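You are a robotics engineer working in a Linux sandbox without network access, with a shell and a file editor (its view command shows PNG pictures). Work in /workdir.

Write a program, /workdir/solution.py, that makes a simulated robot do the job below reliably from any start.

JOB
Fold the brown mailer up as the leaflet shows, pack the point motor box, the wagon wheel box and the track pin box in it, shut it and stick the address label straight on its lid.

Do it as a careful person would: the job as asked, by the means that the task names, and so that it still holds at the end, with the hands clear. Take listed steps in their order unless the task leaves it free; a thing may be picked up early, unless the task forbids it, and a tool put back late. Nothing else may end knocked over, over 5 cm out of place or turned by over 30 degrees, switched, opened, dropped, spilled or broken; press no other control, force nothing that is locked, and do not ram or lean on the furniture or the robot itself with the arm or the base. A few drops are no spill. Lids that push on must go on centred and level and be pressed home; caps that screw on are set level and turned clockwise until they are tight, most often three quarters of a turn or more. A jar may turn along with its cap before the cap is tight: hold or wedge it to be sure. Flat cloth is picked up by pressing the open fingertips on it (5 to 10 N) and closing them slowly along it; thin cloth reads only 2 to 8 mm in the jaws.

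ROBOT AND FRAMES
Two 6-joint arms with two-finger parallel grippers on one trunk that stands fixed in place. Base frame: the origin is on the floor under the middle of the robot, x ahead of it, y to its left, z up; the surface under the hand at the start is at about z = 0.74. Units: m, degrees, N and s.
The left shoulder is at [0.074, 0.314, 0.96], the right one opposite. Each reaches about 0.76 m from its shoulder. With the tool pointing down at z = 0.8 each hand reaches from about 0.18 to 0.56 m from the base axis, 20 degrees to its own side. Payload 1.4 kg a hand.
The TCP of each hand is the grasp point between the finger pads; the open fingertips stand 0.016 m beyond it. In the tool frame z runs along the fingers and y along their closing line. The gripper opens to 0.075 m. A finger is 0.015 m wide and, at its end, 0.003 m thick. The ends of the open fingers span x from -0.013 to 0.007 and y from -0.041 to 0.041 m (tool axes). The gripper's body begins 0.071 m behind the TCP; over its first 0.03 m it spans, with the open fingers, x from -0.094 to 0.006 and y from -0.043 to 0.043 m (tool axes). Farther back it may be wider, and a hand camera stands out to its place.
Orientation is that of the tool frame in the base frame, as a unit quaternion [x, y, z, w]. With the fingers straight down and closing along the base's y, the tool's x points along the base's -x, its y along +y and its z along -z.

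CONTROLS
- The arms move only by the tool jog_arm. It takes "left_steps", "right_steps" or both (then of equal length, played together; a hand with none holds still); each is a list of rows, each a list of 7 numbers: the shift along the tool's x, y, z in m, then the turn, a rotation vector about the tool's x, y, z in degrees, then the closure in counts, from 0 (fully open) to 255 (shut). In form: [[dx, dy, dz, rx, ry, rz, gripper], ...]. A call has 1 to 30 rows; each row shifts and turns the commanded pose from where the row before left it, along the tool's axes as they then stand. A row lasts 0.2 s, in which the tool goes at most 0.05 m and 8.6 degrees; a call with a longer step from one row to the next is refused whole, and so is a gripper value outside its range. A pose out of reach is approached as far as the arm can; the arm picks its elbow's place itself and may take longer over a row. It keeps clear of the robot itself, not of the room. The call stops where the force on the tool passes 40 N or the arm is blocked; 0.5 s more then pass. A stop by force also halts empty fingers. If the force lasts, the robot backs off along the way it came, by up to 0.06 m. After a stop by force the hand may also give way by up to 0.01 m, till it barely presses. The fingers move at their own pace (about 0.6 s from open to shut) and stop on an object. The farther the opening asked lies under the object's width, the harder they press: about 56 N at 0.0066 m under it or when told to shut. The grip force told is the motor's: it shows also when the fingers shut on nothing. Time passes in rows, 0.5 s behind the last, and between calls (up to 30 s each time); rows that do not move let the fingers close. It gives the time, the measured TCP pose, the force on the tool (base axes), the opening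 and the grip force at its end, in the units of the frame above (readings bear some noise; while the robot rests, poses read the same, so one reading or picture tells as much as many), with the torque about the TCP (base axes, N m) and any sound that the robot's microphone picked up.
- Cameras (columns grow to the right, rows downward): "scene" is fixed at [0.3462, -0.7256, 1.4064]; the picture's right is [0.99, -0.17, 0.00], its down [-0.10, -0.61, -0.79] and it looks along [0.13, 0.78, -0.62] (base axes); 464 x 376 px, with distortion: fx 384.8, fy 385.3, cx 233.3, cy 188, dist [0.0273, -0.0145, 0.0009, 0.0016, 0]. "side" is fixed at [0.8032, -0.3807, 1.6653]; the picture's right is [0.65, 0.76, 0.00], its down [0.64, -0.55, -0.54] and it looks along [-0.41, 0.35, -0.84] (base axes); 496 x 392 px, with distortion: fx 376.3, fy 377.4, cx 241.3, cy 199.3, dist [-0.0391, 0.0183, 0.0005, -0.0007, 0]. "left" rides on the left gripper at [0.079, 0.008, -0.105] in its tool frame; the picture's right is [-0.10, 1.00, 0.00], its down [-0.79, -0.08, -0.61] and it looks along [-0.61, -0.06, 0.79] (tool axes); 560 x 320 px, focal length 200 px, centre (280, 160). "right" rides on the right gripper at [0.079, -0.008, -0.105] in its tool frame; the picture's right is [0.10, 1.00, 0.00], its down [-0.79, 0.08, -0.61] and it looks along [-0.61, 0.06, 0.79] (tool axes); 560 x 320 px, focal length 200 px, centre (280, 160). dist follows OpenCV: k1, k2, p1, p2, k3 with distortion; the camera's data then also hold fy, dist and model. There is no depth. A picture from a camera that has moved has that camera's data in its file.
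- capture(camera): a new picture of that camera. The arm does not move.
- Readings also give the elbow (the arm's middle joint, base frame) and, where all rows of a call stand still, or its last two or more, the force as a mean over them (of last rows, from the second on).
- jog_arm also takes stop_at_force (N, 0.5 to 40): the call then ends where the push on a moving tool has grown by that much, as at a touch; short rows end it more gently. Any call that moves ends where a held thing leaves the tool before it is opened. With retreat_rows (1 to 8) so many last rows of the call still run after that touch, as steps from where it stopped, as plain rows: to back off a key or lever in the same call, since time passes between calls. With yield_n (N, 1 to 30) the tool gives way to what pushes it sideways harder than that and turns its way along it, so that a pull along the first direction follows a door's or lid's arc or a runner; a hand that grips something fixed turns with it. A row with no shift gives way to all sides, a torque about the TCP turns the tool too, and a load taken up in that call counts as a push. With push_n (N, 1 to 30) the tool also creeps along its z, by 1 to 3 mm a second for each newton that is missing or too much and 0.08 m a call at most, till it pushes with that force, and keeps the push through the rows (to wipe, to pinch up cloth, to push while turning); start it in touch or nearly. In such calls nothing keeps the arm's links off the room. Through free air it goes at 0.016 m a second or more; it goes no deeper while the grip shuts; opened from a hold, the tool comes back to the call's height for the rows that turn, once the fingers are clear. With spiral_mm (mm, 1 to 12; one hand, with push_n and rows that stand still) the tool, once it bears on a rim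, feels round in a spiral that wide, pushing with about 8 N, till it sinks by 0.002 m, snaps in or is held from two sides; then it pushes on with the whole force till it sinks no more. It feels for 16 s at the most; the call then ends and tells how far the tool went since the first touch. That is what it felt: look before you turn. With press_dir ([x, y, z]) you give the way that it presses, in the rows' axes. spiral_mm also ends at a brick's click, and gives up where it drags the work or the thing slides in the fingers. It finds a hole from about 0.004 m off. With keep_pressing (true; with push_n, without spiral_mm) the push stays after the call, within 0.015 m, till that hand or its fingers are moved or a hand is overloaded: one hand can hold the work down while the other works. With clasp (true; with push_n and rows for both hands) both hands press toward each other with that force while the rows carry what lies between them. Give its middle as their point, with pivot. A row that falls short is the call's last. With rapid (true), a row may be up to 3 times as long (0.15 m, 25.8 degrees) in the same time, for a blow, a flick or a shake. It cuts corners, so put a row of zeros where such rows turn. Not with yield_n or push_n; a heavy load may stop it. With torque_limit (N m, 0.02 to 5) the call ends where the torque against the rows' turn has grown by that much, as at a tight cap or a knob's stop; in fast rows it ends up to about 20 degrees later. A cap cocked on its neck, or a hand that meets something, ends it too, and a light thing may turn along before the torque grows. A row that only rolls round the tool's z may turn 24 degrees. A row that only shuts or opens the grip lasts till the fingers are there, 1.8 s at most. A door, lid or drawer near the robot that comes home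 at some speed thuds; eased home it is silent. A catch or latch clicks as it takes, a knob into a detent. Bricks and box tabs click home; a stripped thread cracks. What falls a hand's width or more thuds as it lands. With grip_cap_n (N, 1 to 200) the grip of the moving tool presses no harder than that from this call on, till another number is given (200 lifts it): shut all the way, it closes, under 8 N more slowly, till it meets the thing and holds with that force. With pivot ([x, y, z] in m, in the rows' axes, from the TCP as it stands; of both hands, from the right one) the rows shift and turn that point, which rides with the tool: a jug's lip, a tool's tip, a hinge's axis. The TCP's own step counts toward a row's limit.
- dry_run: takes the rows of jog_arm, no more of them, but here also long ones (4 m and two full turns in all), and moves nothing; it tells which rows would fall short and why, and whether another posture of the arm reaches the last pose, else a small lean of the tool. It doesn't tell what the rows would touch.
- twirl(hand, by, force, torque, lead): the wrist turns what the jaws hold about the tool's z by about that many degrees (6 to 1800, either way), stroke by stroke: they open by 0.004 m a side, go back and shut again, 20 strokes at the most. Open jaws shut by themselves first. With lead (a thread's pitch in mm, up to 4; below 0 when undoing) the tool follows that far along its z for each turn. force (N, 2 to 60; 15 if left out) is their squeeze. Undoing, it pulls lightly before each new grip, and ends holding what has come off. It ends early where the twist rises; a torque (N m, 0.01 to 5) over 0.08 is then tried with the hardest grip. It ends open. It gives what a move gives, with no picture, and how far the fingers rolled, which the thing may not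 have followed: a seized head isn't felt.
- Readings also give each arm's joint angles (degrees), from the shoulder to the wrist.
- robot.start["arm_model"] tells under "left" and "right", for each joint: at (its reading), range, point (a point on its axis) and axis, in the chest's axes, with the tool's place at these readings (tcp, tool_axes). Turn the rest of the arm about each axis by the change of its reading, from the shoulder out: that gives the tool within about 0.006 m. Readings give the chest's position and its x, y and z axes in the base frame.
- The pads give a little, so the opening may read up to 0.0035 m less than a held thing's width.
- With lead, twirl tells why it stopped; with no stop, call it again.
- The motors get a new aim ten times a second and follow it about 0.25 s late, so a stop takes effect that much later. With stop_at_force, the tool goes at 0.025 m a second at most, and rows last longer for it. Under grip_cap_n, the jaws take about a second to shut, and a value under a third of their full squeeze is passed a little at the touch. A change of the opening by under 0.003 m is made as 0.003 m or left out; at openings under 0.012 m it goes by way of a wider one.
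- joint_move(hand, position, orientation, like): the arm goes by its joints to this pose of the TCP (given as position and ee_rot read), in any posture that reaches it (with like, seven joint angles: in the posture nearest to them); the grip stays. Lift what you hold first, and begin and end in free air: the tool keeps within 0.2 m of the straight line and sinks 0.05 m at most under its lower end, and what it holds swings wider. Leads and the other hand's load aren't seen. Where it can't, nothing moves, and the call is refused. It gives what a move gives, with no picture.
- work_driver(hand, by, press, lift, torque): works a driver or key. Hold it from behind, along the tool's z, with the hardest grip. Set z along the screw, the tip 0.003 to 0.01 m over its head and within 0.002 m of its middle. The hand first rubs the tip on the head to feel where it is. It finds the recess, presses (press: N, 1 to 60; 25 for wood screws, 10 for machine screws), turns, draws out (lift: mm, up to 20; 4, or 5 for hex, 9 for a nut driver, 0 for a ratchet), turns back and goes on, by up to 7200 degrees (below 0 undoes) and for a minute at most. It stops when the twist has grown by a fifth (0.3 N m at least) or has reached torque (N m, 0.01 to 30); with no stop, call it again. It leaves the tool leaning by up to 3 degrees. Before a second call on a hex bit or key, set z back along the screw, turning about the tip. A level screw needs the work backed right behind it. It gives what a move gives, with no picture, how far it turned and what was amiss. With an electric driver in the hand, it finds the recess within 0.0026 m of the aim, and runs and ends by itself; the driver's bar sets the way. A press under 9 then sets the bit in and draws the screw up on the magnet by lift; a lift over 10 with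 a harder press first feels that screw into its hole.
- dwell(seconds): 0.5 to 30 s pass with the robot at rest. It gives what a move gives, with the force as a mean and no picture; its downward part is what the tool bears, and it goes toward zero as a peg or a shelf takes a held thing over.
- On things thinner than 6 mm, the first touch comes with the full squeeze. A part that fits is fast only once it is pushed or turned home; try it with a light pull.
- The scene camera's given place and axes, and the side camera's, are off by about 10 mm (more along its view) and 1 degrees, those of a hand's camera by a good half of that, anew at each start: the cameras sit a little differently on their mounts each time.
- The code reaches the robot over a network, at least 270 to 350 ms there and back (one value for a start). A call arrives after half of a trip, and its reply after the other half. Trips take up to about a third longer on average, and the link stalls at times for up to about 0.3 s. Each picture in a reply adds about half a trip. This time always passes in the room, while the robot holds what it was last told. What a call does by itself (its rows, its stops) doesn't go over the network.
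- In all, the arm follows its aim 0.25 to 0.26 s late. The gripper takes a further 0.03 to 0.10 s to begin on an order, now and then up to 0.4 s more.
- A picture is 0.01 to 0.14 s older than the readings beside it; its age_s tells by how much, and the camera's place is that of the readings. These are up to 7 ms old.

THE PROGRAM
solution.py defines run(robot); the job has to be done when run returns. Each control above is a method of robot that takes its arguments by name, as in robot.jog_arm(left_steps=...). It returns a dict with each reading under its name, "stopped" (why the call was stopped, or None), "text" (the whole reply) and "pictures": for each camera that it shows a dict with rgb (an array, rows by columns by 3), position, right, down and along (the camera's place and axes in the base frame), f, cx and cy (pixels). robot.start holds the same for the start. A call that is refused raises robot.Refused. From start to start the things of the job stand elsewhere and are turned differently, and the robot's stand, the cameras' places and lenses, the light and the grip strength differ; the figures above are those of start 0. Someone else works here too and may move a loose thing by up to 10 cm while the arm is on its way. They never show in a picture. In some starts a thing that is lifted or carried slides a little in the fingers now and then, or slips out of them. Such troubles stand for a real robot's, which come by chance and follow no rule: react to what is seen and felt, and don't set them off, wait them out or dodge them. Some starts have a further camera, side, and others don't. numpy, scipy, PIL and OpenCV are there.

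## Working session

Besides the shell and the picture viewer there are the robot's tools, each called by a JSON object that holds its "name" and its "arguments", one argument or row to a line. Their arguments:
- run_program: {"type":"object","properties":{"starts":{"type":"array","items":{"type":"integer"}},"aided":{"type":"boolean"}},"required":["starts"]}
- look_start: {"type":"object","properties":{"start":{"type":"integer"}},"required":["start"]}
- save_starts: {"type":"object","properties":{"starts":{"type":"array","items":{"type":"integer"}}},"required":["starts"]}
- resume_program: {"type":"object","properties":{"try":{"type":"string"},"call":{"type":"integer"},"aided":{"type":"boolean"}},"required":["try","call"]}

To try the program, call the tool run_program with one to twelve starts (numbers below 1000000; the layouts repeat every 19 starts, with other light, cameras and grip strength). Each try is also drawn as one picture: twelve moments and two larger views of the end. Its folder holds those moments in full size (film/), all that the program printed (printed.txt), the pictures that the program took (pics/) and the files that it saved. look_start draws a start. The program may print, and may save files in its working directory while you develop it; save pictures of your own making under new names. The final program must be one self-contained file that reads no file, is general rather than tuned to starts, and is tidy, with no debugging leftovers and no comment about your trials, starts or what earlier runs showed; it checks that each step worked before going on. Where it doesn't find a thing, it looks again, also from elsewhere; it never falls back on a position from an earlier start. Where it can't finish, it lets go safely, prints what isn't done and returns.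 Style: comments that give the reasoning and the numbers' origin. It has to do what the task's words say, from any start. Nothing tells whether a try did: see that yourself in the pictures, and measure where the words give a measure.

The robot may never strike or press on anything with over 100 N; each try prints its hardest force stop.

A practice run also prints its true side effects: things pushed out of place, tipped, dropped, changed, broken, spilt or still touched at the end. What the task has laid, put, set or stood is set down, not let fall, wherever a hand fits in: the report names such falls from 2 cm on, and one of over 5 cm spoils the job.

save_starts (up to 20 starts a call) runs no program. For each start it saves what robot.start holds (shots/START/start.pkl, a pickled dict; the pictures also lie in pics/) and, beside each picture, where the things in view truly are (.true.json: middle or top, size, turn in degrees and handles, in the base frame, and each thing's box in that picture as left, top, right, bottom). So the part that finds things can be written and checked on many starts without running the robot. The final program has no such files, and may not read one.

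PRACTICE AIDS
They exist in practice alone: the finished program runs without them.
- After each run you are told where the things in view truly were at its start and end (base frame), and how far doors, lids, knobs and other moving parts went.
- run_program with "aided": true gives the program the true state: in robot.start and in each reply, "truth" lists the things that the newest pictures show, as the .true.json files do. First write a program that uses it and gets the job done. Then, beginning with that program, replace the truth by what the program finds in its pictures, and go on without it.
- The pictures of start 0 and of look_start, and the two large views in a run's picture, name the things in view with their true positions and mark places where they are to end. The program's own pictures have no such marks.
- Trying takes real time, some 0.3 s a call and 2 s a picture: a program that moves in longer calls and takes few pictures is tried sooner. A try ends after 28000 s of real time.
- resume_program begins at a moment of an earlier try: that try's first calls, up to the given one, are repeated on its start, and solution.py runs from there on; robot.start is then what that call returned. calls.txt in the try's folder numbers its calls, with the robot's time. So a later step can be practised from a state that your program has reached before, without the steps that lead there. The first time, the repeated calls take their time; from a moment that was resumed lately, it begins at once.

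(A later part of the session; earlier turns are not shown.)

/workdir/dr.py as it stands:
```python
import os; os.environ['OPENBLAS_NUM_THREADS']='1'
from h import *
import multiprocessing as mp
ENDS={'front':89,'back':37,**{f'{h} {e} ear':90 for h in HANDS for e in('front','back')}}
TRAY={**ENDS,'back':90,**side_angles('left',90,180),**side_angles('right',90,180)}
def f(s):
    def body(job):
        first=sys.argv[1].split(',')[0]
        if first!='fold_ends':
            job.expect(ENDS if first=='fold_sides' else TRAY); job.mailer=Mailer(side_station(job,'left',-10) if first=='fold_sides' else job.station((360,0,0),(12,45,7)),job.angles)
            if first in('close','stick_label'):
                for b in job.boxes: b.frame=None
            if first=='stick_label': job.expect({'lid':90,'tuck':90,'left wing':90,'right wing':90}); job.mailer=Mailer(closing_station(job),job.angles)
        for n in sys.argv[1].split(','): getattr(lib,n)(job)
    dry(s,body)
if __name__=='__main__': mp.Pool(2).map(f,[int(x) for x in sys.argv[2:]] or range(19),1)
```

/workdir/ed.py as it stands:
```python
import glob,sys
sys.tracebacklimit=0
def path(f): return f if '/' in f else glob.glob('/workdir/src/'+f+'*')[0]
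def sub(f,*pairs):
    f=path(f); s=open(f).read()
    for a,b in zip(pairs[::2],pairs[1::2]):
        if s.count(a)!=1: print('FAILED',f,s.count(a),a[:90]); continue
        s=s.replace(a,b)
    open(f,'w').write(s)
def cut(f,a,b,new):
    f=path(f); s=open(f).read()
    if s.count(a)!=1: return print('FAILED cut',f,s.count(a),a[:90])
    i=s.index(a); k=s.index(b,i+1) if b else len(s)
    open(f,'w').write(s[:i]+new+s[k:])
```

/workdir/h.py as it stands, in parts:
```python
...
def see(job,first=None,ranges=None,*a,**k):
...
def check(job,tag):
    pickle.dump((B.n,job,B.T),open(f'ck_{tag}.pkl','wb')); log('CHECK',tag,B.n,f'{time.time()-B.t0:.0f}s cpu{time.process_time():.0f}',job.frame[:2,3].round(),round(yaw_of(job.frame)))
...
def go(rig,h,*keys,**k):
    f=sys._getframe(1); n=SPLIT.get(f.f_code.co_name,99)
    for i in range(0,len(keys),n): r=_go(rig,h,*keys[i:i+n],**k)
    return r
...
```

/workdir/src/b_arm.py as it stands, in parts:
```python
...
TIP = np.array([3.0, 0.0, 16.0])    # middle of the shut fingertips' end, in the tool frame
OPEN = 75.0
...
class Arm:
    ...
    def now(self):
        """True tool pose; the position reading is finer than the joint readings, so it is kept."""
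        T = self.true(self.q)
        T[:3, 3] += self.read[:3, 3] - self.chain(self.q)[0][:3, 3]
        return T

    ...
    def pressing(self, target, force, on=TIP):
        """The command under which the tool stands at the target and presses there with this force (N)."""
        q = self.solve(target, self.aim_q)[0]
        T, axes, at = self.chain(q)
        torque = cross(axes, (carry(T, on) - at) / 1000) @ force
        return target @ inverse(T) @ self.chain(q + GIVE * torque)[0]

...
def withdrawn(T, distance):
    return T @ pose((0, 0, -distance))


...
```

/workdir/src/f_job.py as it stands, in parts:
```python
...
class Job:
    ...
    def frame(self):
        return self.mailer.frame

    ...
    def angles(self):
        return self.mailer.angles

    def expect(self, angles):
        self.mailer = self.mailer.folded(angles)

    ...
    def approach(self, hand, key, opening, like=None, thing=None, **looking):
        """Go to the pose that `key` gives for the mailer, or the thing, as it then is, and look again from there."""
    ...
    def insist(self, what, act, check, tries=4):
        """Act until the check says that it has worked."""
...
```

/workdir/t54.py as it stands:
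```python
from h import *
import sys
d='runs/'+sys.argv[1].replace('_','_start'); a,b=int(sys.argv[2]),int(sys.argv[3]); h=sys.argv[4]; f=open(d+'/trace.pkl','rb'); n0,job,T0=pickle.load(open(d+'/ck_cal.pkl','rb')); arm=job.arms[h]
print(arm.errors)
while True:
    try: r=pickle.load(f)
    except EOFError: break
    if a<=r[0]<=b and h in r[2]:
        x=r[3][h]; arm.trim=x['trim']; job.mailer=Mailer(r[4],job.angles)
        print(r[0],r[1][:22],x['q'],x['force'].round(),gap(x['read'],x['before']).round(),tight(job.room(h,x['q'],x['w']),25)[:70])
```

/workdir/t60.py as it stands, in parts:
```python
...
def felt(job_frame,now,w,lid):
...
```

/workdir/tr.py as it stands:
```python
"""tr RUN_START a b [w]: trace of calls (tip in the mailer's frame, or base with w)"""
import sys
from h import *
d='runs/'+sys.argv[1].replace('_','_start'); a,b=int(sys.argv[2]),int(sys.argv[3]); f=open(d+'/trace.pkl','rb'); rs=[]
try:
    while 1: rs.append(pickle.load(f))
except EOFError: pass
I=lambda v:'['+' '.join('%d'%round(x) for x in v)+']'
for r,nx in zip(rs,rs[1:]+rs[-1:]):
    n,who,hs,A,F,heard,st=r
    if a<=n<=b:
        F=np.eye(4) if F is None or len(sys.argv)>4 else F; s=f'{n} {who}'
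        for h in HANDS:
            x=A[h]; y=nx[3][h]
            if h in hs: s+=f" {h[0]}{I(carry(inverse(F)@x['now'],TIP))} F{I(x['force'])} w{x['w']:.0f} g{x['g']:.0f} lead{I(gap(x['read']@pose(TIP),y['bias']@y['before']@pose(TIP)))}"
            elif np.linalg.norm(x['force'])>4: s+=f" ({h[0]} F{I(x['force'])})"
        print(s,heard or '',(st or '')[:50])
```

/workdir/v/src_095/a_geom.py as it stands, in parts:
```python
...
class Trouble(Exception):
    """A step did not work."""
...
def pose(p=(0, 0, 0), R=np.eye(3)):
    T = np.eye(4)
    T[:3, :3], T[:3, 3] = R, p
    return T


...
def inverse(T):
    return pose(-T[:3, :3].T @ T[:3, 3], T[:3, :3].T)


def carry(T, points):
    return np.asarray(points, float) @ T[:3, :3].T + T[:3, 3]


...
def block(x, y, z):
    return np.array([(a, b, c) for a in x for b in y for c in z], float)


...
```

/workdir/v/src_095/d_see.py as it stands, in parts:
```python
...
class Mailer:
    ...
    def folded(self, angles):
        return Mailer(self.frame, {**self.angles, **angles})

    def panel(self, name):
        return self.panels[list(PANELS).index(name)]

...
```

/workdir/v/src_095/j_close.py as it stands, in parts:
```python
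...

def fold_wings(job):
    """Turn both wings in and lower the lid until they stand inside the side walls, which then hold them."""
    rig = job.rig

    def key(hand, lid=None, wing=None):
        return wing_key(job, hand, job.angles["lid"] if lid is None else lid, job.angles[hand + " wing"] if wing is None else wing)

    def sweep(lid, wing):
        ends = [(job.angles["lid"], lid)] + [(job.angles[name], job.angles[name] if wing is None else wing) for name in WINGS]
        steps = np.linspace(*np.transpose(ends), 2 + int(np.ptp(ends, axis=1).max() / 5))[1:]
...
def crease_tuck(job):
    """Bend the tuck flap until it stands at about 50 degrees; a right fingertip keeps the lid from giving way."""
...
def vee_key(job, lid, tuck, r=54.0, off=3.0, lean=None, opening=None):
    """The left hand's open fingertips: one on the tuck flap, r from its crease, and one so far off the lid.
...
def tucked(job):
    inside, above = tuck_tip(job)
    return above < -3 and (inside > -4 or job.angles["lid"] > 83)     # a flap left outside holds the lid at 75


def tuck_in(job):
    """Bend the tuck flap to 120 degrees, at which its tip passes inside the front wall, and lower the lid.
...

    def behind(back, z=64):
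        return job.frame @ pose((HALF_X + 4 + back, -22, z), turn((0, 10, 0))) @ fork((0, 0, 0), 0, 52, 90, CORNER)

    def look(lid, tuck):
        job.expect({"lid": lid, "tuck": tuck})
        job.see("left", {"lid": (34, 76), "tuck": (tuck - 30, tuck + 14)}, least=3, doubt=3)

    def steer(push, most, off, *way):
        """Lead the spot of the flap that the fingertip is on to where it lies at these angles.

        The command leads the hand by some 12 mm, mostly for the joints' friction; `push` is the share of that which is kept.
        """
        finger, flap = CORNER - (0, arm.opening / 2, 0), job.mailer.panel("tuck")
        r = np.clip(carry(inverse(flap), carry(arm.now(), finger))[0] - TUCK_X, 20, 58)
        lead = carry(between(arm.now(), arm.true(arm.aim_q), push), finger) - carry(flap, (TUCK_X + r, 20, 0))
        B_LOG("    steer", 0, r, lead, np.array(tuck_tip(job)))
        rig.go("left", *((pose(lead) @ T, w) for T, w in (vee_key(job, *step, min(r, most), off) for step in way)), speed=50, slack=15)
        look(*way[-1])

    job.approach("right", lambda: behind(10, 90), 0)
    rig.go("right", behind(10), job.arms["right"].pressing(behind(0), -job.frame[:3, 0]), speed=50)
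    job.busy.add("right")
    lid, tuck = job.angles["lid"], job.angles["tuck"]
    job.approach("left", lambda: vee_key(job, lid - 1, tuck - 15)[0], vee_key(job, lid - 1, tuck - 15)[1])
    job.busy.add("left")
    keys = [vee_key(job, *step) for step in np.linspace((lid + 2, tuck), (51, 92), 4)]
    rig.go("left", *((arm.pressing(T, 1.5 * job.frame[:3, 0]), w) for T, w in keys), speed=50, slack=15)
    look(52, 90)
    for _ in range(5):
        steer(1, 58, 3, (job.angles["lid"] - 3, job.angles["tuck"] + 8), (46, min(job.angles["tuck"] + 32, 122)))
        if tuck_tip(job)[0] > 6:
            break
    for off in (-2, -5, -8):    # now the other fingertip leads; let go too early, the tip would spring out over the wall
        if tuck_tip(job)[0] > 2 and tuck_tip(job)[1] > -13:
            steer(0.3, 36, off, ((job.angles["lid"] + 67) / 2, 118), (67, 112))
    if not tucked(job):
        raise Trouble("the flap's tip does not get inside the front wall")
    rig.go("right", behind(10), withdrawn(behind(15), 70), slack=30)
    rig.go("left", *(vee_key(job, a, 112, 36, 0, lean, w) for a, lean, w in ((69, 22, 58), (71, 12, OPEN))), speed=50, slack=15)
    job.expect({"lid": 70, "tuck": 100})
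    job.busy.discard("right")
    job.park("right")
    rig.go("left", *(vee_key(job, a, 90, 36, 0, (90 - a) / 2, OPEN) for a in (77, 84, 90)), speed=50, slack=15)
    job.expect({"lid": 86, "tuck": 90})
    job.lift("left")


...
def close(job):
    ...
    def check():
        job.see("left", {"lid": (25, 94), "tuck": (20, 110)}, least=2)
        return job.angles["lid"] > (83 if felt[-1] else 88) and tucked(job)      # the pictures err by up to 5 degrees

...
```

```bash
cd /workdir && cat src/h_sides.py
```

```text
# ---------------------------------------------------------------- the double side walls

def side_angles(hand, outer, roll):
    """A side wall with its outer leaf at `outer`, and its two upper creases bent by `roll` in all."""
    return {hand + " outer": outer, hand + " top": roll / 2, hand + " inner": roll / 2}


def on_leaf(hand, angles, x, r, z=0.0):
    """A point of a side wall's inner leaf, r from its crease and z over its underside, in the mailer's frame."""
    return carry(unfold(angles)[hand + " inner"], (x, SIDE[hand] * (HALF_Y + WALL + STRIP + r), z))


def scoop_key(hand, point, depth=0.0):
    """The hand, 30 mm open and leaning outward, with its outer pad so deep under a point of the mailer's frame."""
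    k = SIDE[hand]
    return fork(point, -32 * k, 0, 0, TIP + (0, 15 * k, -depth))


def lift_side(job, hand, x=-15):
    """Scoop the inner leaf up, pinch it and stand the whole wall up once, so that a finger will get behind it.

    The other hand heels the mailer over meanwhile, which lifts the leaf's edge some 35 mm off the table.
    """
    rig, k, holder = job.rig, SIDE[hand], job.arms[other_hand(hand)]
    edge, upright = on_leaf(hand, job.angles, x, INNER), holder.true(holder.aim_q)
    heel = np.interp(edge[2], (0, 35), (6.5, 0))

    def beside(out, up=0):
        return job.frame @ scoop_key(hand, (x, edge[1] + k * out, max(edge[2] - 10, 8) + up))

    def scooped(outer, roll, depth):
        return job.frame @ scoop_key(hand, on_leaf(hand, side_angles(hand, outer, roll), x, INNER), depth)

    def held(outer, roll, pitch=24):
        point = on_leaf(hand, side_angles(hand, outer, roll), x, INNER - 20, CARD / 2)
        return job.frame @ fork(point, -k * (90 - outer - roll), pitch)

    job.approach(hand, lambda: beside(12, 8), 30)
    rig.go(holder.name, about(carry(job.frame, (0, -k * HALF_Y, 0)), job.frame[:3, 0], k * heel) @ upright, speed=40, slack=15)
    rig.go(hand, beside(6), beside(-7), *([scooped(5, 16, 12)] if edge[2] < 30 else []), speed=50)
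    rig.go(holder.name, upright, speed=40, slack=15)
    rig.go(hand, scooped(8, 34, 14), held(10, 48, 0), speed=50)
    rig.pinch(hand, 0.8, 6)
    rig.go(hand, held(20, 42, 5), held(40, 30, 12), held(60, 24), held(75, 20), held(90, 16), speed=70, slack=30)
    rig.go(hand, held(75, 18), held(60, 20), held(48, 22), speed=80)
    job.expect(side_angles(hand, 42, 21))
    job.release(hand, 25, 35)
    job.see(hand, {hand + " outer": (0, 60), hand + " top": (0, 30)}, least=2)


# The inner fingertip's way as it rolls a side wall in: the outer leaf's angle, the roll, the hand's
# lean outward, and how far from its crease the inner leaf is pushed.
ROLL = ((27, 14, 48, 30), (45, 20, 50, 26), (65, 22, 50, 26), (85, 25, 50, 30), (90, 30, 50, 45), (90, 35, 48, 58),
        (90, 55, 38, 62), (90, 75, 26, 64), (90, 95, 16, 65), (90, 115, 12, 66), (90, 135, 8, 66), (90, 150, 4, 66),
        (90, 165, 0, 64), (90, 173, 0, 61), (90, 180, 0, 59))


def roll_key(hand, outer, roll, lean, r):
    """Pose and opening; toward the end the outer finger backs the outer leaf, so that the jaws' forces cancel."""
    k = SIDE[hand]
    point = on_leaf(hand, side_angles(hand, outer, roll), -13, r, -1 if roll > 60 else -3)
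    opening = min(OPEN, (95.5 - k * point[1]) / cosd(lean)) if roll > 80 else np.interp(outer, (27, 65), (45, OPEN))
    return fork(point, -k * lean, 25, 0, TIP - (0, k * opening / 2, 0)), opening


def sprung_key(hand, outer):
    """For a wall that has sprung half open: the outer finger lies along the outer leaf, the inner one reaches over the other."""
    k = SIDE[hand]
    point = carry(unfold({hand + " outer": outer})[hand + " outer"], (-13, k * (HALF_Y + 64), -1))
    return fork(point, -k * (90 - outer), 25, 0, TIP + (0, 32 * k, 0)), 64


def roll_side(job, hand):
    rig, outer = job.rig, job.angles[hand + " outer"]

    def key(way, out=0):
        return job.frame @ pose((0, SIDE[hand] * out, 0)) @ way[0], way[1]

    ways = [roll_key(hand, *step) for step in ROLL]
    if job.angles[hand + " top"] > 38:
        ways[:9] = [sprung_key(hand, a) for a in np.linspace(outer - 8, 90, 5)]
        job.approach(hand, lambda: withdrawn(key(ways[0], 6)[0], 25), ways[0][1])
    else:
        job.approach(hand, lambda: key(ways[0], 25)[0], ways[0][1])
    rig.go(hand, *map(key, ways[:-5]), speed=60)
    job.expect(side_angles(hand, 90, 115))
    rig.go(hand, *map(key, ways[-5:-3]), speed=50)
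    rig.go(hand, *map(key, ways[-3:]), speed=20)
    rig.grasp(hand, 7, may_stop=True)
    job.expect(side_angles(hand, 90, 180))
    rig.grasp(hand, 16, may_stop=True)


def wall_key(job, hand, z=40, x=-13, pitch=25, on=TIP):
    """Astride a finished side wall."""
    return job.frame @ fork((x, SIDE[hand] * 89.9, z), 0, pitch, 0, on)


def grip_wall(job, hand):
    job.approach(hand, lambda: wall_key(job, hand, 95), 24)
    job.rig.go(hand, wall_key(job, hand))
    job.rig.settle(hand)
    job.rig.pinch(hand, 5, 13)
    job.busy.add(hand)


def leave_wall(job, hand):
    job.rig.grasp(hand, 20, may_stop=True)
    job.rig.go(hand, wall_key(job, hand, 100), slack=20)
    job.busy.discard(hand)


def move_tray(job, goal):
    grip_wall(job, "left")
    carry_along(job, "left", lambda: wall_key(job, "left"), goal)
    leave_wall(job, "left")


def hold_back_up(job):
    """Hold the back wall upright to within a degree or so: leaning in, it would bar the inner leaves' way."""
    if "left" not in job.busy and on_leaf("left", job.angles, 0, 0)[2] < 12:
        job.hold("left", [(0, 130), (-15, 150)], 10, [ear_key(job, job.angles["back"], 0), ear_key(job, 90, 49)], [{}, {"back": 90}])
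    elif "left" not in job.busy:        # the side wall no longer lies flat
        take_front(job, "left", job.frame, 45, (40,))
    key, angle = stroke(job, 91, (110, 28), (49, 46, 52, 55, 43))
    (job.release if job.arms["left"].opening > 0.8 else job.lift)("left")
    for _ in range(3):
        job.see(ranges={"back": (70, 97)}, least=2, doubt=0.8)
        if abs(job.angles["back"] - 89.7) < 1:
            break
        angle += np.clip(89.7 - job.angles["back"], -8, 8)
        job.rig.go("right", raised(key(angle), -1), speed=30, slack=15)
    if abs(job.angles["back"] - 89.7) > 3:
        raise Trouble("the back wall does not stand upright")


def seat_wall(job, hand, home):
    """Press a side wall down with the palm until `home` says that its tabs are in the floor; that takes 20 to 30 N.

    Only a hard squeeze brings the inner leaf over its slots, and only a light one lets it slide down; so the two take turns.
    """
    rig, arm = job.rig, job.arms[hand]

    def key(z):
        return wall_key(job, hand, z, 22, 40, TIP + (3, 0, 16))

    rig.go(hand, key(16), speed=50)
    rig.settle(hand, 3)
    rig.grasp(hand, 0, grip_cap_n=8)
    rig.go(hand, key(4), speed=30)
    rig.bear(hand, 12)
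    for force, squeeze in ((0, 35), (22, 12), (22, 5), (30, 45), (30, 12), (33, 4), (33, 0)):
        for _ in range(6):
            if not home() and np.linalg.norm(arm.force) < force:
                rig.go(hand, raised(arm.true(arm.aim_q), -1.2), speed=25, slack=15, may_stop=True)
        if squeeze and not home():
            rig.grasp(hand, 0, grip_cap_n=squeeze, may_stop=True)
    job.expect(side_angles(hand, 90, 180))
    rig.go(hand, (key(12), 12), (key(14), 24), may_stop=True, grip_cap_n=200)
    rig.go(hand, (key(25), 30), key(90), may_stop=True)


def fold_side(job, hand, steady):
    """Roll a side wall in over the ears; `steady` has the other hand take its hold."""
    rig, (outer, top, _) = job.rig, side_angles(hand, 0, 0)
    heard, presses, mishaps = rig.clicks, [], []

    def home():
        return rig.clicks >= heard + 2      # each of the two tabs clicks

    def work():
        if job.angles[outer] < 28:
            lift_side(job, hand)
        if job.angles[outer] > 84:
            job.approach(hand, lambda: wall_key(job, hand, 95), 24)
        elif job.angles[outer] >= 28:
            roll_side(job, hand)
        if job.angles[outer] > 84:
            seat_wall(job, hand, home)
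            presses.append(home())

    def act():
        if other_hand(hand) not in job.busy:
            steady()
        try:
            work()
        except Trouble as trouble:      # the other hand's hold is worth keeping
            mishaps.append(trouble)
            if len(mishaps) % 3 == 0:
                raise
            print(f"rolling the {hand} side wall in: {trouble}")
            job.let_go(hand)

    def check():
        """A wall whose tabs have missed their slots springs half open; one that stays through three presses counts as home."""
        held, rolled = "right" in job.busy or hand == "right" or home(), job.angles[top] > 50
        if not held and job.angles["back"] > 50:
            job.expect({"back": 39})
        if rolled and not home():
            job.expect(side_angles(hand, 52, 112))
        job.see(hand, {**({} if held else {"back": (28, 94)}), **({outer: (36, 94)} if rolled else {outer: (0, 70), top: (0, 60)})}, least=2)
        if job.angles[outer] > 84:
            job.expect(side_angles(hand, 90, 180))
        return job.angles[outer] > 84 and (home() or len(presses) > 2)

    job.insist(f"rolling the {hand} side wall in", act, check, 7)


def side_station(job, hand, y):
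    """Close to the robot, where a hand can lean outward, and with room beside the wall for it."""
    k = SIDE[hand]
    hands = [(scoop_key(hand, (-15, 256 * k, 8)), 30), (pose((0, 25 * k, 0)) @ roll_key(hand, *ROLL[0])[0], 45)]
    return job.station((365, y, 0), (14, 40, 5), [{"back": 90}], hands)


def fold_sides(job):
    def hold_back():
        shift_mailer(job, lambda: side_station(job, "left", -10), drag)
        hold_back_up(job)

    def hold_left():
        grip_wall(job, "left")
        if "right" in job.busy:
            job.release("right")
        job.park("right")
        carry_along(job, "left", lambda: wall_key(job, "left"), side_station(job, "right", 10))

    fold_side(job, "left", hold_back)
    B_MARK(job, "left")
    fold_side(job, "right", hold_left)
    if "left" in job.busy:
        leave_wall(job, "left")
    B_MARK(job, "tray")
```

```bash
cd /workdir && cat > e1.py <<'EOF'
from ed import *
cut('j_close','    def look(lid, tuck):','    def steer(','''    def felt(name, crease, finger):
        """The angle at which this panel would lie against a left fingertip."""
        corners = block((-2, 8), [finger * arm.opening / 2], [16])
        x, _, z = carry(inverse(job.mailer.folded({name: 0}).panel(name)) @ arm.now(), corners).T
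        return np.degrees(np.arctan2(z - CARD / 2, x - crease)).max()

    def look():
        """The hand hides much of the lid and a wing hides the flap, so the fingertips' places count for more than the pictures."""
        lid = felt("lid", LID_X, 1)
        job.expect({"lid": lid + 3})
        tuck = felt("tuck", TUCK_X, -1)
        job.expect({"tuck": tuck})
        fit = job.see("left", {"lid": (lid - 3, lid + 16), "tuck": (tuck - 50, tuck + 10)}, least=3, doubt=3)
        job.expect({"lid": max(job.angles["lid"], felt("lid", LID_X, 1) - 1)})
        tuck = felt("tuck", TUCK_X, -1)
        if job.angles["tuck"] < min(tuck - 22, 90) and fit.leads["tuck"] > 10:
            raise Trouble("the flap has slipped from under the finger")
        job.expect({"tuck": tuck})
        B_LOG("    felt", 0, job.angles["lid"], tuck)

''')
sub('j_close','''        look(*way[-1])
''','''        look()
''','''    job.approach("right", lambda: behind(10, 90), 0)
    rig.go("right", behind(10), job.arms["right"].pressing(behind(0), -job.frame[:3, 0]), speed=50)
    job.busy.add("right")
''','''    job.approach("right", lambda: withdrawn(behind(10), 35), 0)
    rig.go("right", behind(10), speed=40)
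    job.busy.add("right")
''','''    job.busy.add("left")
    keys = [vee_key''','''    job.busy.add("left")
    if np.linalg.norm(gap(job.arms["right"].now(), behind(0))[:3]) > 35:
        raise Trouble("the mailer has moved away")
    rig.go("right", job.arms["right"].pressing(behind(0), -job.frame[:3, 0]), speed=25)
    keys = [vee_key''','''    look(52, 90)
''','''    look()
''','''    def behind(back, z=64):
        return job.frame @ pose((HALF_X + 4 + back, -22, z),''','''    def behind(back):
        return job.frame @ pose((HALF_X + 4 + back, -22, 64),''',
'''    rig.go("left", *(vee_key(job, a, 112, 36, 0, lean, w) for a, lean, w in ((69, 22, 58), (71, 12, OPEN))), speed=50, slack=15)
''','''    # The flap is let go before the lid sinks on: bent in too far, its tip would land on the boxes.
    way = ((min(job.angles["lid"] + 3, 69), 28, 56), (69, 20, 62), (71, 12, OPEN))
    rig.go("left", *(vee_key(job, a, 112, 36, 0, lean, w) for a, lean, w in way), speed=50, slack=15)
''',
'''for a in (77, 84, 90)), speed=50, slack=15)
''','''for a in (77, 84, 90)), slack=15, stop_at_force=14)
''',
'''    def check():
        job.see("left", {"lid": (-8, 60), **dict.fromkeys(WINGS, (-4, 96))}, least=3, doubt=3)
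        return min(job.angles[name] for name in WINGS) > 76 and job.angles["lid"] > 20

    job.insist("turning the wings in", act, check)
''','''    job.insist("turning the wings in", act, lambda: wings_in(job))
''',
'''def fold_wings(job):
''','''def wings_in(job):
    job.see("left", {"lid": (-8, 60), **dict.fromkeys(WINGS, (-4, 96))}, least=3, doubt=3)
    return min(job.angles[name] for name in WINGS) > 76 and job.angles["lid"] > 20


def fold_wings(job):
''',
'''        if not tucked(job):
            tuck_in(job)
''','''        if job.angles["lid"] < 25 and not wings_in(job):
            fold_wings(job)
        if job.angles["tuck"] < 32:
            crease_tuck(job)
        if not tucked(job):
            tuck_in(job)
''',
'''{"lid": (25, 94), "tuck": (20, 110)}, least=2)''','''{"lid": (-8, 94), "tuck": (20, 120)}, least=2)''')
EOF
python3 e1.py; python3 - <<'EOF'
import os; os.chdir('/workdir')
from h import *
n,job,T=pickle.load(open(f'runs/095_start57/ck_tuck.pkl','rb'))
for a in ((51,92,54),(46,120,42),(56,118,36),(67,112,36)):
    P,w=vee_key(job,*a,-2); M=inverse(job.frame)@P; print(a,round(w),carry(M,TIP).round(),(M[:3,1]).round(2),round(np.degrees(np.arctan2(M[2,1],M[0,1]))))
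EOF
(time python3 dr.py pack,close) 2>&1 | cut -c1-200 | tail -24
```

```text
(51, 92, 54) 64 [-33.  15. 113.] [0.9 0.  0.3] 17
(46, 120, 42) 40 [-16.  15. 120.] [0.9 0.  0.4] 22
(56, 118, 36) 38 [-23.  15. 110.] [0.9 0.  0.4] 23
(67, 112, 36) 41 [-30.  15.  94.] [0.8 0.  0.5] 31
1 motor(468,-10,0) wheel(468,-10,0) pin(468,-10,0) wings(468,-10,0) tuck(468,-10,0) shut(468,-10,0) | take_box:l:stand=-1 put_box:l:stand=-1 Job.travel:l:stand=-1 put_box:l:tuck=2 put_box:l:lid=2 Job.
2 motor(468,-10,0) wheel(468,-10,0) pin(468,-10,0) wings(468,-10,0) tuck(468,-10,0) shut(468,-10,0) | tuck_in:r:right wing=3 tuck_in:r:lid=4 crease_tuck:r:tuck=4 fold_wings:r:tuck=5 fold_wings:l:tuck=
3 motor(468,-10,0) wheel(468,-10,0) pin(468,-10,0) wings(468,-10,0) tuck(468,-10,0) shut(468,-10,0) | tuck_in:r:right wing=3 tuck_in:r:lid=4 crease_tuck:r:tuck=4 fold_wings:r:tuck=5 fold_wings:l:tuck=
4 motor(468,-10,0) wheel(468,-10,0) pin(468,-10,0) wings(468,-10,0) tuck(468,-10,0) shut(468,-10,0) | tuck_in:r:right wing=3 tuck_in:r:lid=4 crease_tuck:r:tuck=4 fold_wings:r:tuck=5 fold_wings:l:tuck=
5 motor(468,-10,0) wheel(468,-10,0) pin(468,-10,0) wings(468,-10,0) tuck(468,-10,0) shut(468,-10,0) | tuck_in:r:right wing=3 tuck_in:r:lid=4 crease_tuck:r:tuck=4 fold_wings:r:tuck=5 fold_wings:l:tuck=
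7 motor(468,-10,0) wheel(468,-10,0) pin(468,-10,0) wings(468,-10,0) tuck(468,-10,0) shut(468,-10,0) | tuck_in:r:right wing=3 tuck_in:r:lid=4 crease_tuck:r:tuck=4 fold_wings:r:tuck=5 fold_wings:l:tuck=
6 motor(468,-10,0) wheel(468,-10,0) pin(468,-10,0) wings(468,-10,0) tuck(468,-10,0) shut(468,-10,0) | tuck_in:r:right wing=3 tuck_in:r:lid=4 crease_tuck:r:tuck=4 fold_wings:r:tuck=5 fold_wings:l:tuck=
8 motor(468,-10,0) wheel(468,-10,0) pin(468,-10,0) wings(468,-10,0) tuck(468,-10,0) shut(468,-10,0) | tuck_in:r:right wing=3 tuck_in:r:lid=4 crease_tuck:r:tuck=4 fold_wings:r:tuck=5 fold_wings:l:tuck=
9 motor(468,-10,0) wheel(468,-10,0) pin(468,-10,0) wings(468,-10,0) tuck(468,-10,0) shut(468,-10,0) | tuck_in:r:right wing=3 tuck_in:r:lid=4 crease_tuck:r:tuck=4 fold_wings:r:tuck=5 fold_wings:l:tuck=
11 motor(468,-10,0) wheel(468,-10,0) pin(468,-10,0) wings(468,-10,0) tuck(468,-10,0) shut(468,-10,0) | tuck_in:r:right wing=3 tuck_in:r:lid=4 crease_tuck:r:tuck=4 fold_wings:r:tuck=5 fold_wings:l:tuck
    grip -2 track pin box -90.00000000000001 -0.6946583704589973 60
10 motor(468,-10,0) wheel(468,-10,0) pin(468,-10,0) wings(468,-10,0) tuck(468,-10,0) shut(468,-10,0) | tuck_in:r:right wing=3 tuck_in:r:lid=4 crease_tuck:r:tuck=4 fold_wings:r:tuck=5 fold_wings:l:tuck
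12 motor(468,-10,0) wheel(468,-10,0) pin(468,-10,0) wings(468,-10,0) tuck(468,-10,0) shut(468,-10,0) | tuck_in:r:right wing=3 tuck_in:r:lid=4 crease_tuck:r:tuck=4 fold_wings:r:tuck=5 fold_wings:l:tuck
13 motor(468,-10,0) wheel(468,-10,0) pin(468,-10,0) wings(468,-10,0) tuck(468,-10,0) shut(468,-10,0) | tuck_in:r:right wing=3 tuck_in:r:lid=4 crease_tuck:r:tuck=4 fold_wings:r:tuck=5 fold_wings:l:tuck
14 motor(468,-10,0) wheel(468,-10,0) pin(468,-10,0) wings(468,-10,0) tuck(468,-10,0) shut(468,-10,0) | tuck_in:r:right wing=3 tuck_in:r:lid=4 crease_tuck:r:tuck=4 fold_wings:r:tuck=5 fold_wings:l:tuck
    grip -2 point motor box 0.0 -0.6946583704589973 50
15 motor(468,-10,0) wheel(468,-10,0) pin(468,-10,0) wings(468,-10,0) tuck(468,-10,0) shut(468,-10,0) | take_box:l:stand=-2 Job.travel:l:stand=1 tuck_in:r:right wing=3 tuck_in:r:lid=4 crease_tuck:r:tuc
16 motor(468,-10,0) wheel(468,-10,0) pin(468,-10,0) wings(468,-10,0) tuck(468,-10,0) shut(468,-10,0) | tuck_in:r:right wing=3 tuck_in:r:lid=4 crease_tuck:r:tuck=4 fold_wings:r:tuck=5 fold_wings:l:tuck
17 motor(468,-10,0) wheel(468,-10,0) pin(468,-10,0) wings(468,-10,0) tuck(468,-10,0) shut(468,-10,0) | tuck_in:r:right wing=3 tuck_in:r:lid=4 crease_tuck:r:tuck=4 fold_wings:r:tuck=5 fold_wings:l:tuck
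18 motor(468,-10,0) wheel(468,-10,0) pin(468,-10,0) wings(468,-10,0) tuck(468,-10,0) shut(468,-10,0) | tuck_in:r:right wing=3 tuck_in:r:lid=4 crease_tuck:r:tuck=4 fold_wings:r:tuck=5 fold_wings:l:tuck

real	1m31.310s
user	2m54.138s
sys	0m0.161s
```

```bash
cd /workdir && for s in 57 58 59 60 61 64 65 67 72 73 74; do echo "== $s"; grep -h "STOP\|!!\|touch \|NOTE.*reach" runs/095_start$s/log.txt | cut -c1-170 | head -12; done
```

```text
== 57
   touch right 5.4 [ 2. -3. 23.]
   STOP 483 stopped in row 6 (left hand): the held thing left the tool; the commanded pose is now the measured one
== 58
   STOP 154 stopped in row 1 (right hand): the force on the tool passed its limit at 40 N (the readings are from after the
  !! folding the right back ear panel: the move was stopped: stopped in row 1 (right hand): the force on the tool passed its limit at 40 N (the readings are from after th
   touch right 5.1 [-3. -2. 21.]
   touch right 5.2 [-1. -3. 21.]
   STOP 549 stopped in row 6 (left hand): the held thing left the tool; the commanded pose is now the measured one
   NOTE 584 right hand out of reach, appro row 14 (row 14: the arm would meet the other arm; short by 0.009 m and 3.0 degre
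  !! rolling the right side wall in: the move was stopped: right hand out of reach, approached as far as the arm can
   STOP 775 stopped in row 22 (right hand): the arm was blocked; the commanded pose is now the measured one
  !! creasing the tuck flap: the right arm was stopped on its way: stopped in row 22 (right hand): the arm was blocked; the commanded pose is now the measured one
   STOP 778 stopped in row 17 (right hand): the arm was blocked; the commanded pose is now the measured one
== 59
   NOTE 89 left hand out of reach, approa row 1 (row 1: the arm would meet the robot's body; short by 0.006 m and 0.0 degr
   NOTE 91 left hand out of reach, approa row 1 (row 1: the arm would meet the robot's body; short by 0.004 m and 0.0 degr
   NOTE 93 left hand out of reach, approa row 1 (row 1: the arm would meet the robot's body; short by 0.005 m and 0.0 degr
   NOTE 95 left hand out of reach, approa row 1 (row 1: the arm would meet the robot's body; short by 0.004 m and 0.0 degr
   NOTE 97 left hand out of reach, approa row 1 (row 1: the arm would meet the robot's body; short by 0.004 m and 0.0 degr
   STOP 111 stopped in row 1 (left hand): the force on the tool passed its limit at 40 N (the readings are from after the 
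  !! folding the left back ear panel: the move was stopped: stopped in row 1 (left hand): the force on the tool passed its limit at 40 N (the readings are from after the 
   STOP 517 stopped in row 6 (left hand): the held thing left the tool; the commanded pose is now the measured one
   STOP 592 stopped in row 6 (right hand): the held thing left the tool; the commanded pose is now the measured one
   STOP 709 stopped in row 9 (left hand): the held thing left the tool; the commanded pose is now the measured one
  !! packing the track pin box: the left arm was stopped on its way: stopped in row 9 (left hand): the held thing left the tool; the commanded pose is now the measured on
  !! shutting the lid: the mailer is not to be seen in the shape expected
== 60
   touch right 5.4 [ 2. -3. 22.]
   STOP 602 stopped in row 6 (right hand): the held thing left the tool; the commanded pose is now the measured one
== 61
   touch right 5.1 [ 0. -5. 26.]
  !! folding the front panel: the left hand finds no free way to [306.  34. 774.]
   touch right 5.7 [ 0. -2. 22.]
   STOP 511 stopped in row 6 (left hand): the held thing left the tool; the commanded pose is now the measured one
   NOTE 553 right hand out of reach, appro row 14 (row 14: the arm would meet the other arm; short by 0.006 m and 2.0 degre
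  !! packing the track pin box: it does not stay where it was seen
== 64
   touch right 5.2 [-1. -2. 20.]
   STOP 447 stopped in row 6 (left hand): the held thing left the tool; the commanded pose is now the measured one
   STOP 506 stopped in row 6 (right hand): the held thing left the tool; the commanded pose is now the measured one
   STOP 586 stopped in row 11 (left hand): the held thing left the tool; the commanded pose is now the measured one
  !! packing the wagon wheel box: the left arm was stopped on its way: stopped in row 11 (left hand): the held thing left the tool; the commanded pose is now the measured
   STOP 655 stopped in row 9 (left hand): the held thing left the tool; the commanded pose is now the measured one
  !! packing the track pin box: the left arm was stopped on its way: stopped in row 9 (left hand): the held thing left the tool; the commanded pose is now the measured on
  !! shutting the lid: the flap's tip does not get inside the front wall
== 65
   touch right 5.4 [ 0. -3. 22.]
  !! folding the front panel: the left hand finds no free way to [268. 472. 966.]
   touch right 5.7 [-1. -1. 20.]
   touch right 5.9 [ 1. -1. 20.]
  !! turning the left front ear in: the left hand has shut to 0 mm, not on what it should hold
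   STOP 609 stopped in row 4 (left hand): the force on the tool passed its limit at 41 N (the readings are from after the 
  !! rolling the left side wall in: the move was stopped: stopped in row 4 (left hand): the force on the tool passed its limit at 41 N (the readings are from after the st
   STOP 625 stopped in row 4 (left hand): the force on the tool passed its limit at 46 N (the readings are from after the 
  !! rolling the left side wall in: the move was stopped: stopped in row 4 (left hand): the force on the tool passed its limit at 46 N (the readings are from after the st
   STOP 641 stopped in row 4 (left hand): the force on the tool passed its limit at 48 N (the readings are from after the 
  !! rolling the left side wall in: the move was stopped: stopped in row 4 (left hand): the force on the tool passed its limit at 48 N (the readings are from after the st
   STOP 745 stopped in row 1 (left hand): the force on the tool passed its limit at 41 N (the readings are from after the 
== 67
   NOTE 69 left hand out of reach, approa row 1 (row 1: the arm would meet the robot's body; short by 0.01 m and 0.0 degre
   NOTE 72 left hand out of reach, approa row 1 (row 1: the arm would meet the robot's body; short by 0.007 m and 0.0 degr
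   NOTE 74 left hand out of reach, approa row 1 (row 1: the arm would meet the robot's body; short by 0.009 m and 0.0 degr
   touch right 5.0 [ 0. -3. 21.]
   STOP 503 stopped in row 6 (left hand): the held thing left the tool; the commanded pose is now the measured one
   NOTE 542 right hand out of reach, appro row 14 (row 14: the arm would meet the other arm; short by 0.004 m and 1.0 degre
   STOP 554 stopped in row 6 (right hand): the held thing left the tool; the commanded pose is now the measured one
== 72
   touch right 5.2 [ 0. -1. 21.]
   STOP 493 stopped in row 6 (left hand): the held thing left the tool; the commanded pose is now the measured one
   STOP 547 stopped in row 6 (right hand): the held thing left the tool; the commanded pose is now the measured one
   STOP 548 stopped in row 1 (right hand): the held thing left the tool; the commanded pose is now the measured one
  !! shutting the lid: the mailer is not to be seen in the shape expected
  !! shutting the lid: the mailer is not to be seen in the shape expected
  !! shutting the lid: the mailer is not to be seen in the shape expected
  !! shutting the lid: the mailer is not to be seen in the shape expected
  !! shutting the lid: the mailer is not to be seen in the shape expected
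== 73
   STOP 140 stopped in row 1 (right hand): the force on the tool passed its limit at 40 N (the readings are from after the
  !! folding the right back ear panel: the move was stopped: stopped in row 1 (right hand): the force on the tool passed its limit at 40 N (the readings are from after th
   touch right 5.6 [ 0. -2. 21.]
   STOP 539 stopped in row 6 (left hand): the held thing left the tool; the commanded pose is now the measured one
   NOTE 575 right hand out of reach, appro row 14 (row 14: the arm would meet the other arm; short by 0.009 m and 3.0 degre
  !! rolling the right side wall in: the move was stopped: right hand out of reach, approached as far as the arm can
   STOP 588 stopped in row 1 (right hand): the held thing left the tool; the commanded pose is now the measured one
== 74
   touch left 5.8 [-1.  2. 20.]
   STOP 381 stopped in row 2 (right hand): the force on the tool passed its limit at 40 N (the readings are from after the
  !! folding the front panel: the move was stopped: stopped in row 2 (right hand): the force on the tool passed its limit at 40 N (the readings are from after the stop); 
   touch left 6.0 [ 0. -0. 21.]
   touch left 5.9 [-0.  1. 19.]
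  !! turning the wings in: the right hand cannot reach [ 540. -163.  914.], by 17 mm
```

```bash
cd /workdir && python3 tr.py 095_58 148 155 | cut -c1-170; python3 tr.py 095_59 104 112 | cut -c1-170;  python3 tr.py 095_73 134 141 | cut -c1-170; python3 tr.py 095_74 374 382 | cut -c1-170; echo; python3 t54.py 095_58 772 780 right | cut -c1-170; python3 t54.py 095_59 842 846 right | cut -c1-170;  python3 t54.py 095_58 582 585 right | cut -c1-200; python3 t54.py 095_73 573 576 right | cut -c1-200
```

```text
148 settle:380 approach:171 r[86 -121 15] F[2 1 0] w55 g0 lead[0 0 1 0 0 0]  
149 touch:350 nip:98 r[89 -122 3] F[-2 0 3] w55 g0 lead[1 0 -1 0 0 0]  
150 bear:344 touch:351 r[89 -122 3] F[-3 -1 3] w55 g0 lead[1 0 -2 0 0 0]  
151 bear:344 touch:351 r[89 -122 3] F[-2 -1 6] w55 g0 lead[1 0 -2 0 0 0]  
152 nip:99 stand_up:178 r[93 -113 5] F[-1 0 0] w55 g0 lead[2 1 0 0 0 0]  
153 nip:101 stand_up:178 r[93 -117 1] F[-1 1 23] w54 g0 lead[-7 -7 -9 -2 2 0]  
154 grasp:383 nip:103 r[94 -116 3] F[-2 1 23] w50 g1 lead[0 0 0 0 0 0]  stopped in row 1 (right hand): the force on the to
155 let_go:248 insist:269 r[94 -116 3] F[-2 -1 2] w64 g0 lead[0 0 0 0 0 0]  
105 approach:170 nip:97 l[85 120 15] F[0 0 1] w55 g0 lead[2 1 0 1 0 -1]  
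106 settle:380 approach:171 l[88 120 15] F[-1 1 0] w55 g0 lead[1 1 0 1 0 -1]  
107 touch:350 nip:98 l[90 120 3] F[-2 1 1] w55 g0 lead[3 1 -2 0 0 -1]  
108 bear:344 touch:351 l[90 120 2] F[-3 1 4] w55 g0 lead[3 1 -3 0 -1 -1]  
109 nip:99 stand_up:178 l[94 114 4] F[0 -1 0] w55 g0 lead[2 0 -2 0 -1 0]  
110 nip:101 stand_up:178 l[92 117 0] F[2 -1 23] w55 g0 lead[-1 7 -11 2 0 0]  
111 grasp:383 nip:103 l[93 117 2] F[2 1 24] w49 g0 lead[0 0 0 0 0 0]  stopped in row 1 (left hand): the force on the too
112 let_go:248 insist:269 l[92 118 2] F[1 1 4] w63 g0 lead[0 -2 0 -1 0 0]  
134 approach:170 nip:97 r[87 -121 14] F[0 -1 0] w55 g0 lead[0 0 1 0 0 0]  
135 settle:380 approach:171 r[88 -121 15] F[0 1 0] w55 g0 lead[-1 0 1 0 0 0]  
136 touch:350 nip:98 r[89 -123 3] F[-2 0 2] w55 g0 lead[2 1 -1 0 0 0]  
137 bear:344 touch:351 r[88 -123 3] F[1 0 5] w55 g0 lead[3 1 -2 0 0 0]  
138 nip:99 stand_up:178 r[94 -114 4] F[-1 0 2] w55 g0 lead[1 2 0 0 0 0]  
139 nip:101 stand_up:178 r[95 -117 0] F[0 3 20] w55 g0 lead[-5 -7 -10 -2 1 0]  
140 grasp:383 nip:103 r[95 -117 2] F[1 0 21] w49 g1 lead[0 0 0 0 0 0]  stopped in row 1 (right hand): the force on the to
141 let_go:248 insist:269 r[95 -118 2] F[0 0 3] w63 g0 lead[0 1 0 0 0 0]  
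374 approach:170 fold:152 (l F[0 1 21]) r[-124 -35 20] F[-1 0 0] w30 g0 lead[2 2 1 0 0 0]  
375 settle:380 approach:171 (l F[-1 1 20]) r[-122 -31 21] F[0 0 0] w30 g0 lead[1 1 0 0 0 0]  
376 settle:380 approach:171 (l F[0 1 22]) r[-122 -33 21] F[0 0 0] w30 g0 lead[1 1 1 0 0 0]  
377 skim:364 fold:153 (l F[-1 0 22]) r[-119 -33 13] F[0 0 0] w30 g0 lead[2 1 0 0 0 0]  
378 touch:350 skim:365 (l F[0 1 22]) r[-121 -34 7] F[0 -1 1] w30 g0 lead[-1 1 -1 0 0 0]  
379 bear:344 touch:351 (l F[0 1 20]) r[-121 -35 7] F[-4 -1 5] w30 g0 lead[-1 2 -2 0 0 0]  
380 skim:366 fold:153 (l F[-1 1 21]) r[-120 -35 9] F[-4 -1 5] w30 g0 lead[6 5 2 1 -1 0]  
381 fold:154 stand_up:182 (l F[0 1 6]) r[-120 -35 8] F[-3 0 8] w30 g0 lead[0 0 0 0 0 0]  stopped in row 2 (right hand): the force on the to
382 let_go:248 insist:269 l[6 45 22] F[2 -2 -1] w14 g0 lead[-2 6 -14 2 0 0] (r F[-5 1 10])  

[  0.3  -0.2  -1.   -3.7   0.3  -3.2   0.    0.    0.    0.3   0.3   0.1 -18.6  -8.   -2.9   0.3   0.1   0.1   6.6  -0.2  -7.1  -0.1   0.1  -0.4]
775 travel:129 approach:16 [ 23.6  71.8  19.   83.2  62.8 -59.3] [1. 1. 0.] [-117.  -40.  -18.   26.  -42.  -86.] 
776 let_go:248 insist:269 [ 23.6  70.2  21.1  80.6  62.8 -59.3] [ 1.  0. -0.] [-7. -3. -5. -1.  2.  0.] 
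777 let_go:255 insist:269 [ 22.7  65.6  20.2  82.9  62.7 -59.5] [ 0. -0. -1.] [-10.   5. -49.  -2.   5.   1.] 
778 travel:129 park:158 [-59.9   2.  108.   75.2  68.  -86. ] [-0.  0. -1.] [318. 449. -48.   5.  -6.  59.] stand=18
779 let_go:260 insist:269 [-58.2  -4.2  97.4  82.8  69.3 -81.6] [ 1.  0. -1.] [ -6.   1. -72.   7.   3.   2.] stand=24
780 travel:129 park:158 [-59.9   1.2 104.8  77.7  69.4 -86. ] [1. 0. 1.] [ 8.  6. 55. -5. -3. -3.] stand=17
[  0.    0.5  -0.2  -3.3   0.4  -3.4   0.   -0.   -0.    0.2   0.    0.1 -14.4  -0.2  -0.8   0.2  -0.6   0.   -2.9  -4.3   0.2   0.    0.3  -0.1]
842 let_go:255 insist:269 [ 15.5  77.1  20.3  73.2  36.9 -56.3] [ 1.  1. -2.] [-15.   2. -24.  -0.  -0.   2.] 
844 travel:129 park:158 [-40.5   1.9 106.   76.6  70.2 -86.8] [-0. -0. -1.] [ 288.  411. -108.   34.   -4.   32.] 
845 let_go:260 insist:269 [-38.3  -4.8  96.2  82.8  71.5 -81.6] [-0. -2.  0.] [ -7.  -3. -71.   6.   6.   3.] 
846 travel:129 park:158 [-40.5   1.3 104.3  77.5  70.4 -86.8] [ 0.  2. -0.] [ 3.  7. 61. -5. -5. -3.] 
[  0.3  -0.2  -1.   -3.7   0.3  -3.2   0.    0.    0.    0.3   0.3   0.1 -18.6  -8.   -2.9   0.3   0.1   0.1   6.6  -0.2  -7.1  -0.1   0.1  -0.4]
582 lift_side:44 fold_side [ 16.8  31.7 110.   32.1  61.2  22.2] [ 1. -2. -1.] [ -1. -19. -24.   1.   1.  -0.] 
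583 grasp:383 pinch:387 [ 16.9  31.8 109.4  32.6  60.6  22.4] [-0. -1. -0.] [-1.  1.  1.  0.  0. -0.] 
584 lift_side:46 fold_side [ 52.4  42.5  69.1  68.4 118.9  52.4] [ 2. -2.  1.] [   1. -111.  -65.   48.   26.    1.] 
585 let_go:248 fold_side:1 [ 52.5  42.6  68.8  68.5 118.8  51.9] [-0. -2.  0.] [ 0. -1. -0.  0. -0. -1.] 
[ 0.2  0.4 -0.6  0.3  1.5  1.7  0.   0.  -0.   0.5  0.4 -0.  -3.5 -2.6 -3.3  0.1 -0.6  0.1  6.6 -3.1 -6.   0.1 -0.4  0.2]
573 lift_side:44 fold_side [ 12.2  28.  117.4  27.6  58.1  12.4] [-0. -2.  0.] [  0. -17. -25.   1.   0.  -1.] 
574 grasp:383 pinch:387 [ 12.3  28.1 117.   27.9  56.7  12.6] [-0. -1.  0.] [ 1.  1.  1. -0.  0. -1.] 
575 lift_side:46 fold_side [ 50.6  31.9  85.2  57.6 113.7  46.6] [ 1. -3. -1.] [   8. -118.  -69.   45.   22.    4.] 
576 let_go:248 fold_side:1 [ 51.   31.9  85.2  57.5 114.2  46.4] [ 0. -1.  0.] [ 1. -1. -0.  0.  0. -1.] 
```

```bash
cd /workdir && ./lg 095_74 pin wings 30 | cut -c1-150;  python3 tr.py 095_74 772 795 | grep -v settle | cut -c1-170; grep -B8 -A4 "no free way" runs/095_start61/log.txt runs/095_start65/log.txt -h | cut -c1-150
```

```text
CHECK pin 762 1387s cpu70 [474 -15] 0
[765] approach 2v 0.65/535 e[-0 -4 0] lid=-3/-2
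[770] approach 2v 0.60/333 e[0 -2 0] lid=-5/-2
 !! turning the wings in: the right hand cannot reach [540 -163 914], by 17 mm
[780] check 4v 0.69/813 e[1 -3 1] lid=-2 Lwing=-1/0 Rwing=1
[782] approach 1v 0.74/193 e[2 -2 0]
[796] check 1v 0.71/248 e[2 -1 0]
[798] approach 1v 0.80/255 moved[-1.5 -4.1 -0.5] e[0 -5 -0] lid=-2/-1
[802] approach 1v 0.69/234 moved[-0.2 3.2 0.5] e[-0 -2 0] lid=0/-1
[817] check 4v 0.72/686 moved[1.8 5.3 1.9] e[1 -2 0] lid=39 Lwing=88/88 Rwing=91/88
CHECK wings 817 1520s cpu79 [468 -4] 2
772 let_go:255 insist:269 l[60 164 212] F[2 -1 0] w44 g0 lead[2 -1 0 0 0 0]  
773 let_go:248 insist:269 r[61 -158 171] F[2 0 0] w44 g0 lead[0 3 1 0 0 0]  
774 let_go:255 insist:269 r[59 -181 207] F[3 0 1] w44 g0 lead[-2 3 1 0 0 0]  
775 travel:129 park:158 l[-152 383 210] F[0 0 1] w44 g0 lead[1 2 0 1 0 0]  
776 travel:129 park:158 r[-276 -526 205] F[2 -1 0] w44 g0 lead[-2 1 4 -1 0 0]  
781 travel:129 approach:164 l[-13 89 97] F[-1 1 0] w24 g0 lead[-1 0 -2 0 0 0]  
783 approach:170 grip_wall:102 l[-13 90 97] F[-1 1 0] w24 g0 lead[0 0 -2 0 0 0]  
787 grip_wall:103 move_tray:116 l[-13 90 39] F[-1 -1 1] w24 g0 lead[-1 1 -3 1 0 -1]  
788 grasp:383 pinch:387 l[-13 91 39] F[-1 0 1] w9 g52 lead[-1 0 -2 1 0 0]  
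789 carry_along:333 move_tray:117 l[-12 90 40] F[2 -1 -1] w9 g52 lead[-1 0 0 0 0 -1]  
793 carry_along:335 move_tray:117 l[-13 91 42] F[0 0 0] w9 g52 lead[2 -3 -1 -1 -1 0]  
794 grasp:383 leave_wall:110 l[-11 89 42] F[0 0 0] w20 g0 lead[0 -1 -2 0 0 0]  
795 leave_wall:111 move_tray:118 l[-11 89 100] F[0 0 -1] w20 g0 lead[-1 -1 0 0 0 0]  
[226] check 2v 0.85/287 moved[ 6.5  3.7 -0.6] e[-5. -0.  0.]  back=36/36
[228] approach 1v 0.64/99  e[-4. -2. -0.]  back=37/36
[243] check 2v 0.83/273  e[-3. -1. -0.]  back=39/39
[279] check 1v 0.90/226  e[ 0.  1. -0.]  
[308] check 1v 0.88/165  e[-1.  1.  0.]  
CHECK back 308 564s cpu24 [436.   2.] 0
[325] nip 2v 0.78/200  e[-1.  1.  0.]  front=6/6
   touch right 5.1 [ 0. -5. 26.]
  !! folding the front panel: the left hand finds no free way to [306.  34. 774.]
[336] check 2v 0.88/474 moved[ 3.8  1.1 -1.3] e[ 1. -1.  0.]  front=5
[338] approach 1v 0.79/131  e[ 0. -1.  0.]  back=39/28
[348] approach 3v 0.86/606 moved[-0.   2.9  0.1] e[0. 2. 0.]  back=39/29
[363] check 2v 0.60/261  e[-0. -1. -1.]  front=46/47 back=39/29
--
[301] drive 1v 0.91/210 moved[-16.7  -0.6  -8.2] e[ 3. -3. -0.]  
[303] check 1v 0.90/212  e[ 0. -3. -1.]  
      bear 0 5 [-0.6  0.4  4.9] 758.1
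[332] check 1v 0.93/228 moved[2.6 0.1 0.7] e[-1. -4. -1.]  
CHECK back 332 650s cpu26 [458.  -3.] 0
[350] nip 2v 0.91/378 moved[ 2.6 -1.4 -0.2] e[-2. -3. -1.]  front=11/12
   touch right 5.4 [ 0. -3. 22.]
[377] check 2v 0.92/375  e[-1. -4.  0.]  front=48/49
  !! folding the front panel: the left hand finds no free way to [268. 472. 966.]
[386] check 3v 0.92/936  e[-0. -4.  0.]  front=49 LFear=-0/0 RFear=-1/0
   touch right 5.7 [-1. -1. 20.]
[405] fold 1v 0.80/127  e[-2. -2. -0.]  front=150/142 LFear=-0/-10 RFear=-1/-10
[415] check 4v 0.88/724  e[-0. -3. -1.]  front=86/87 LFear=-0/-19 RFear=-18/-19
```

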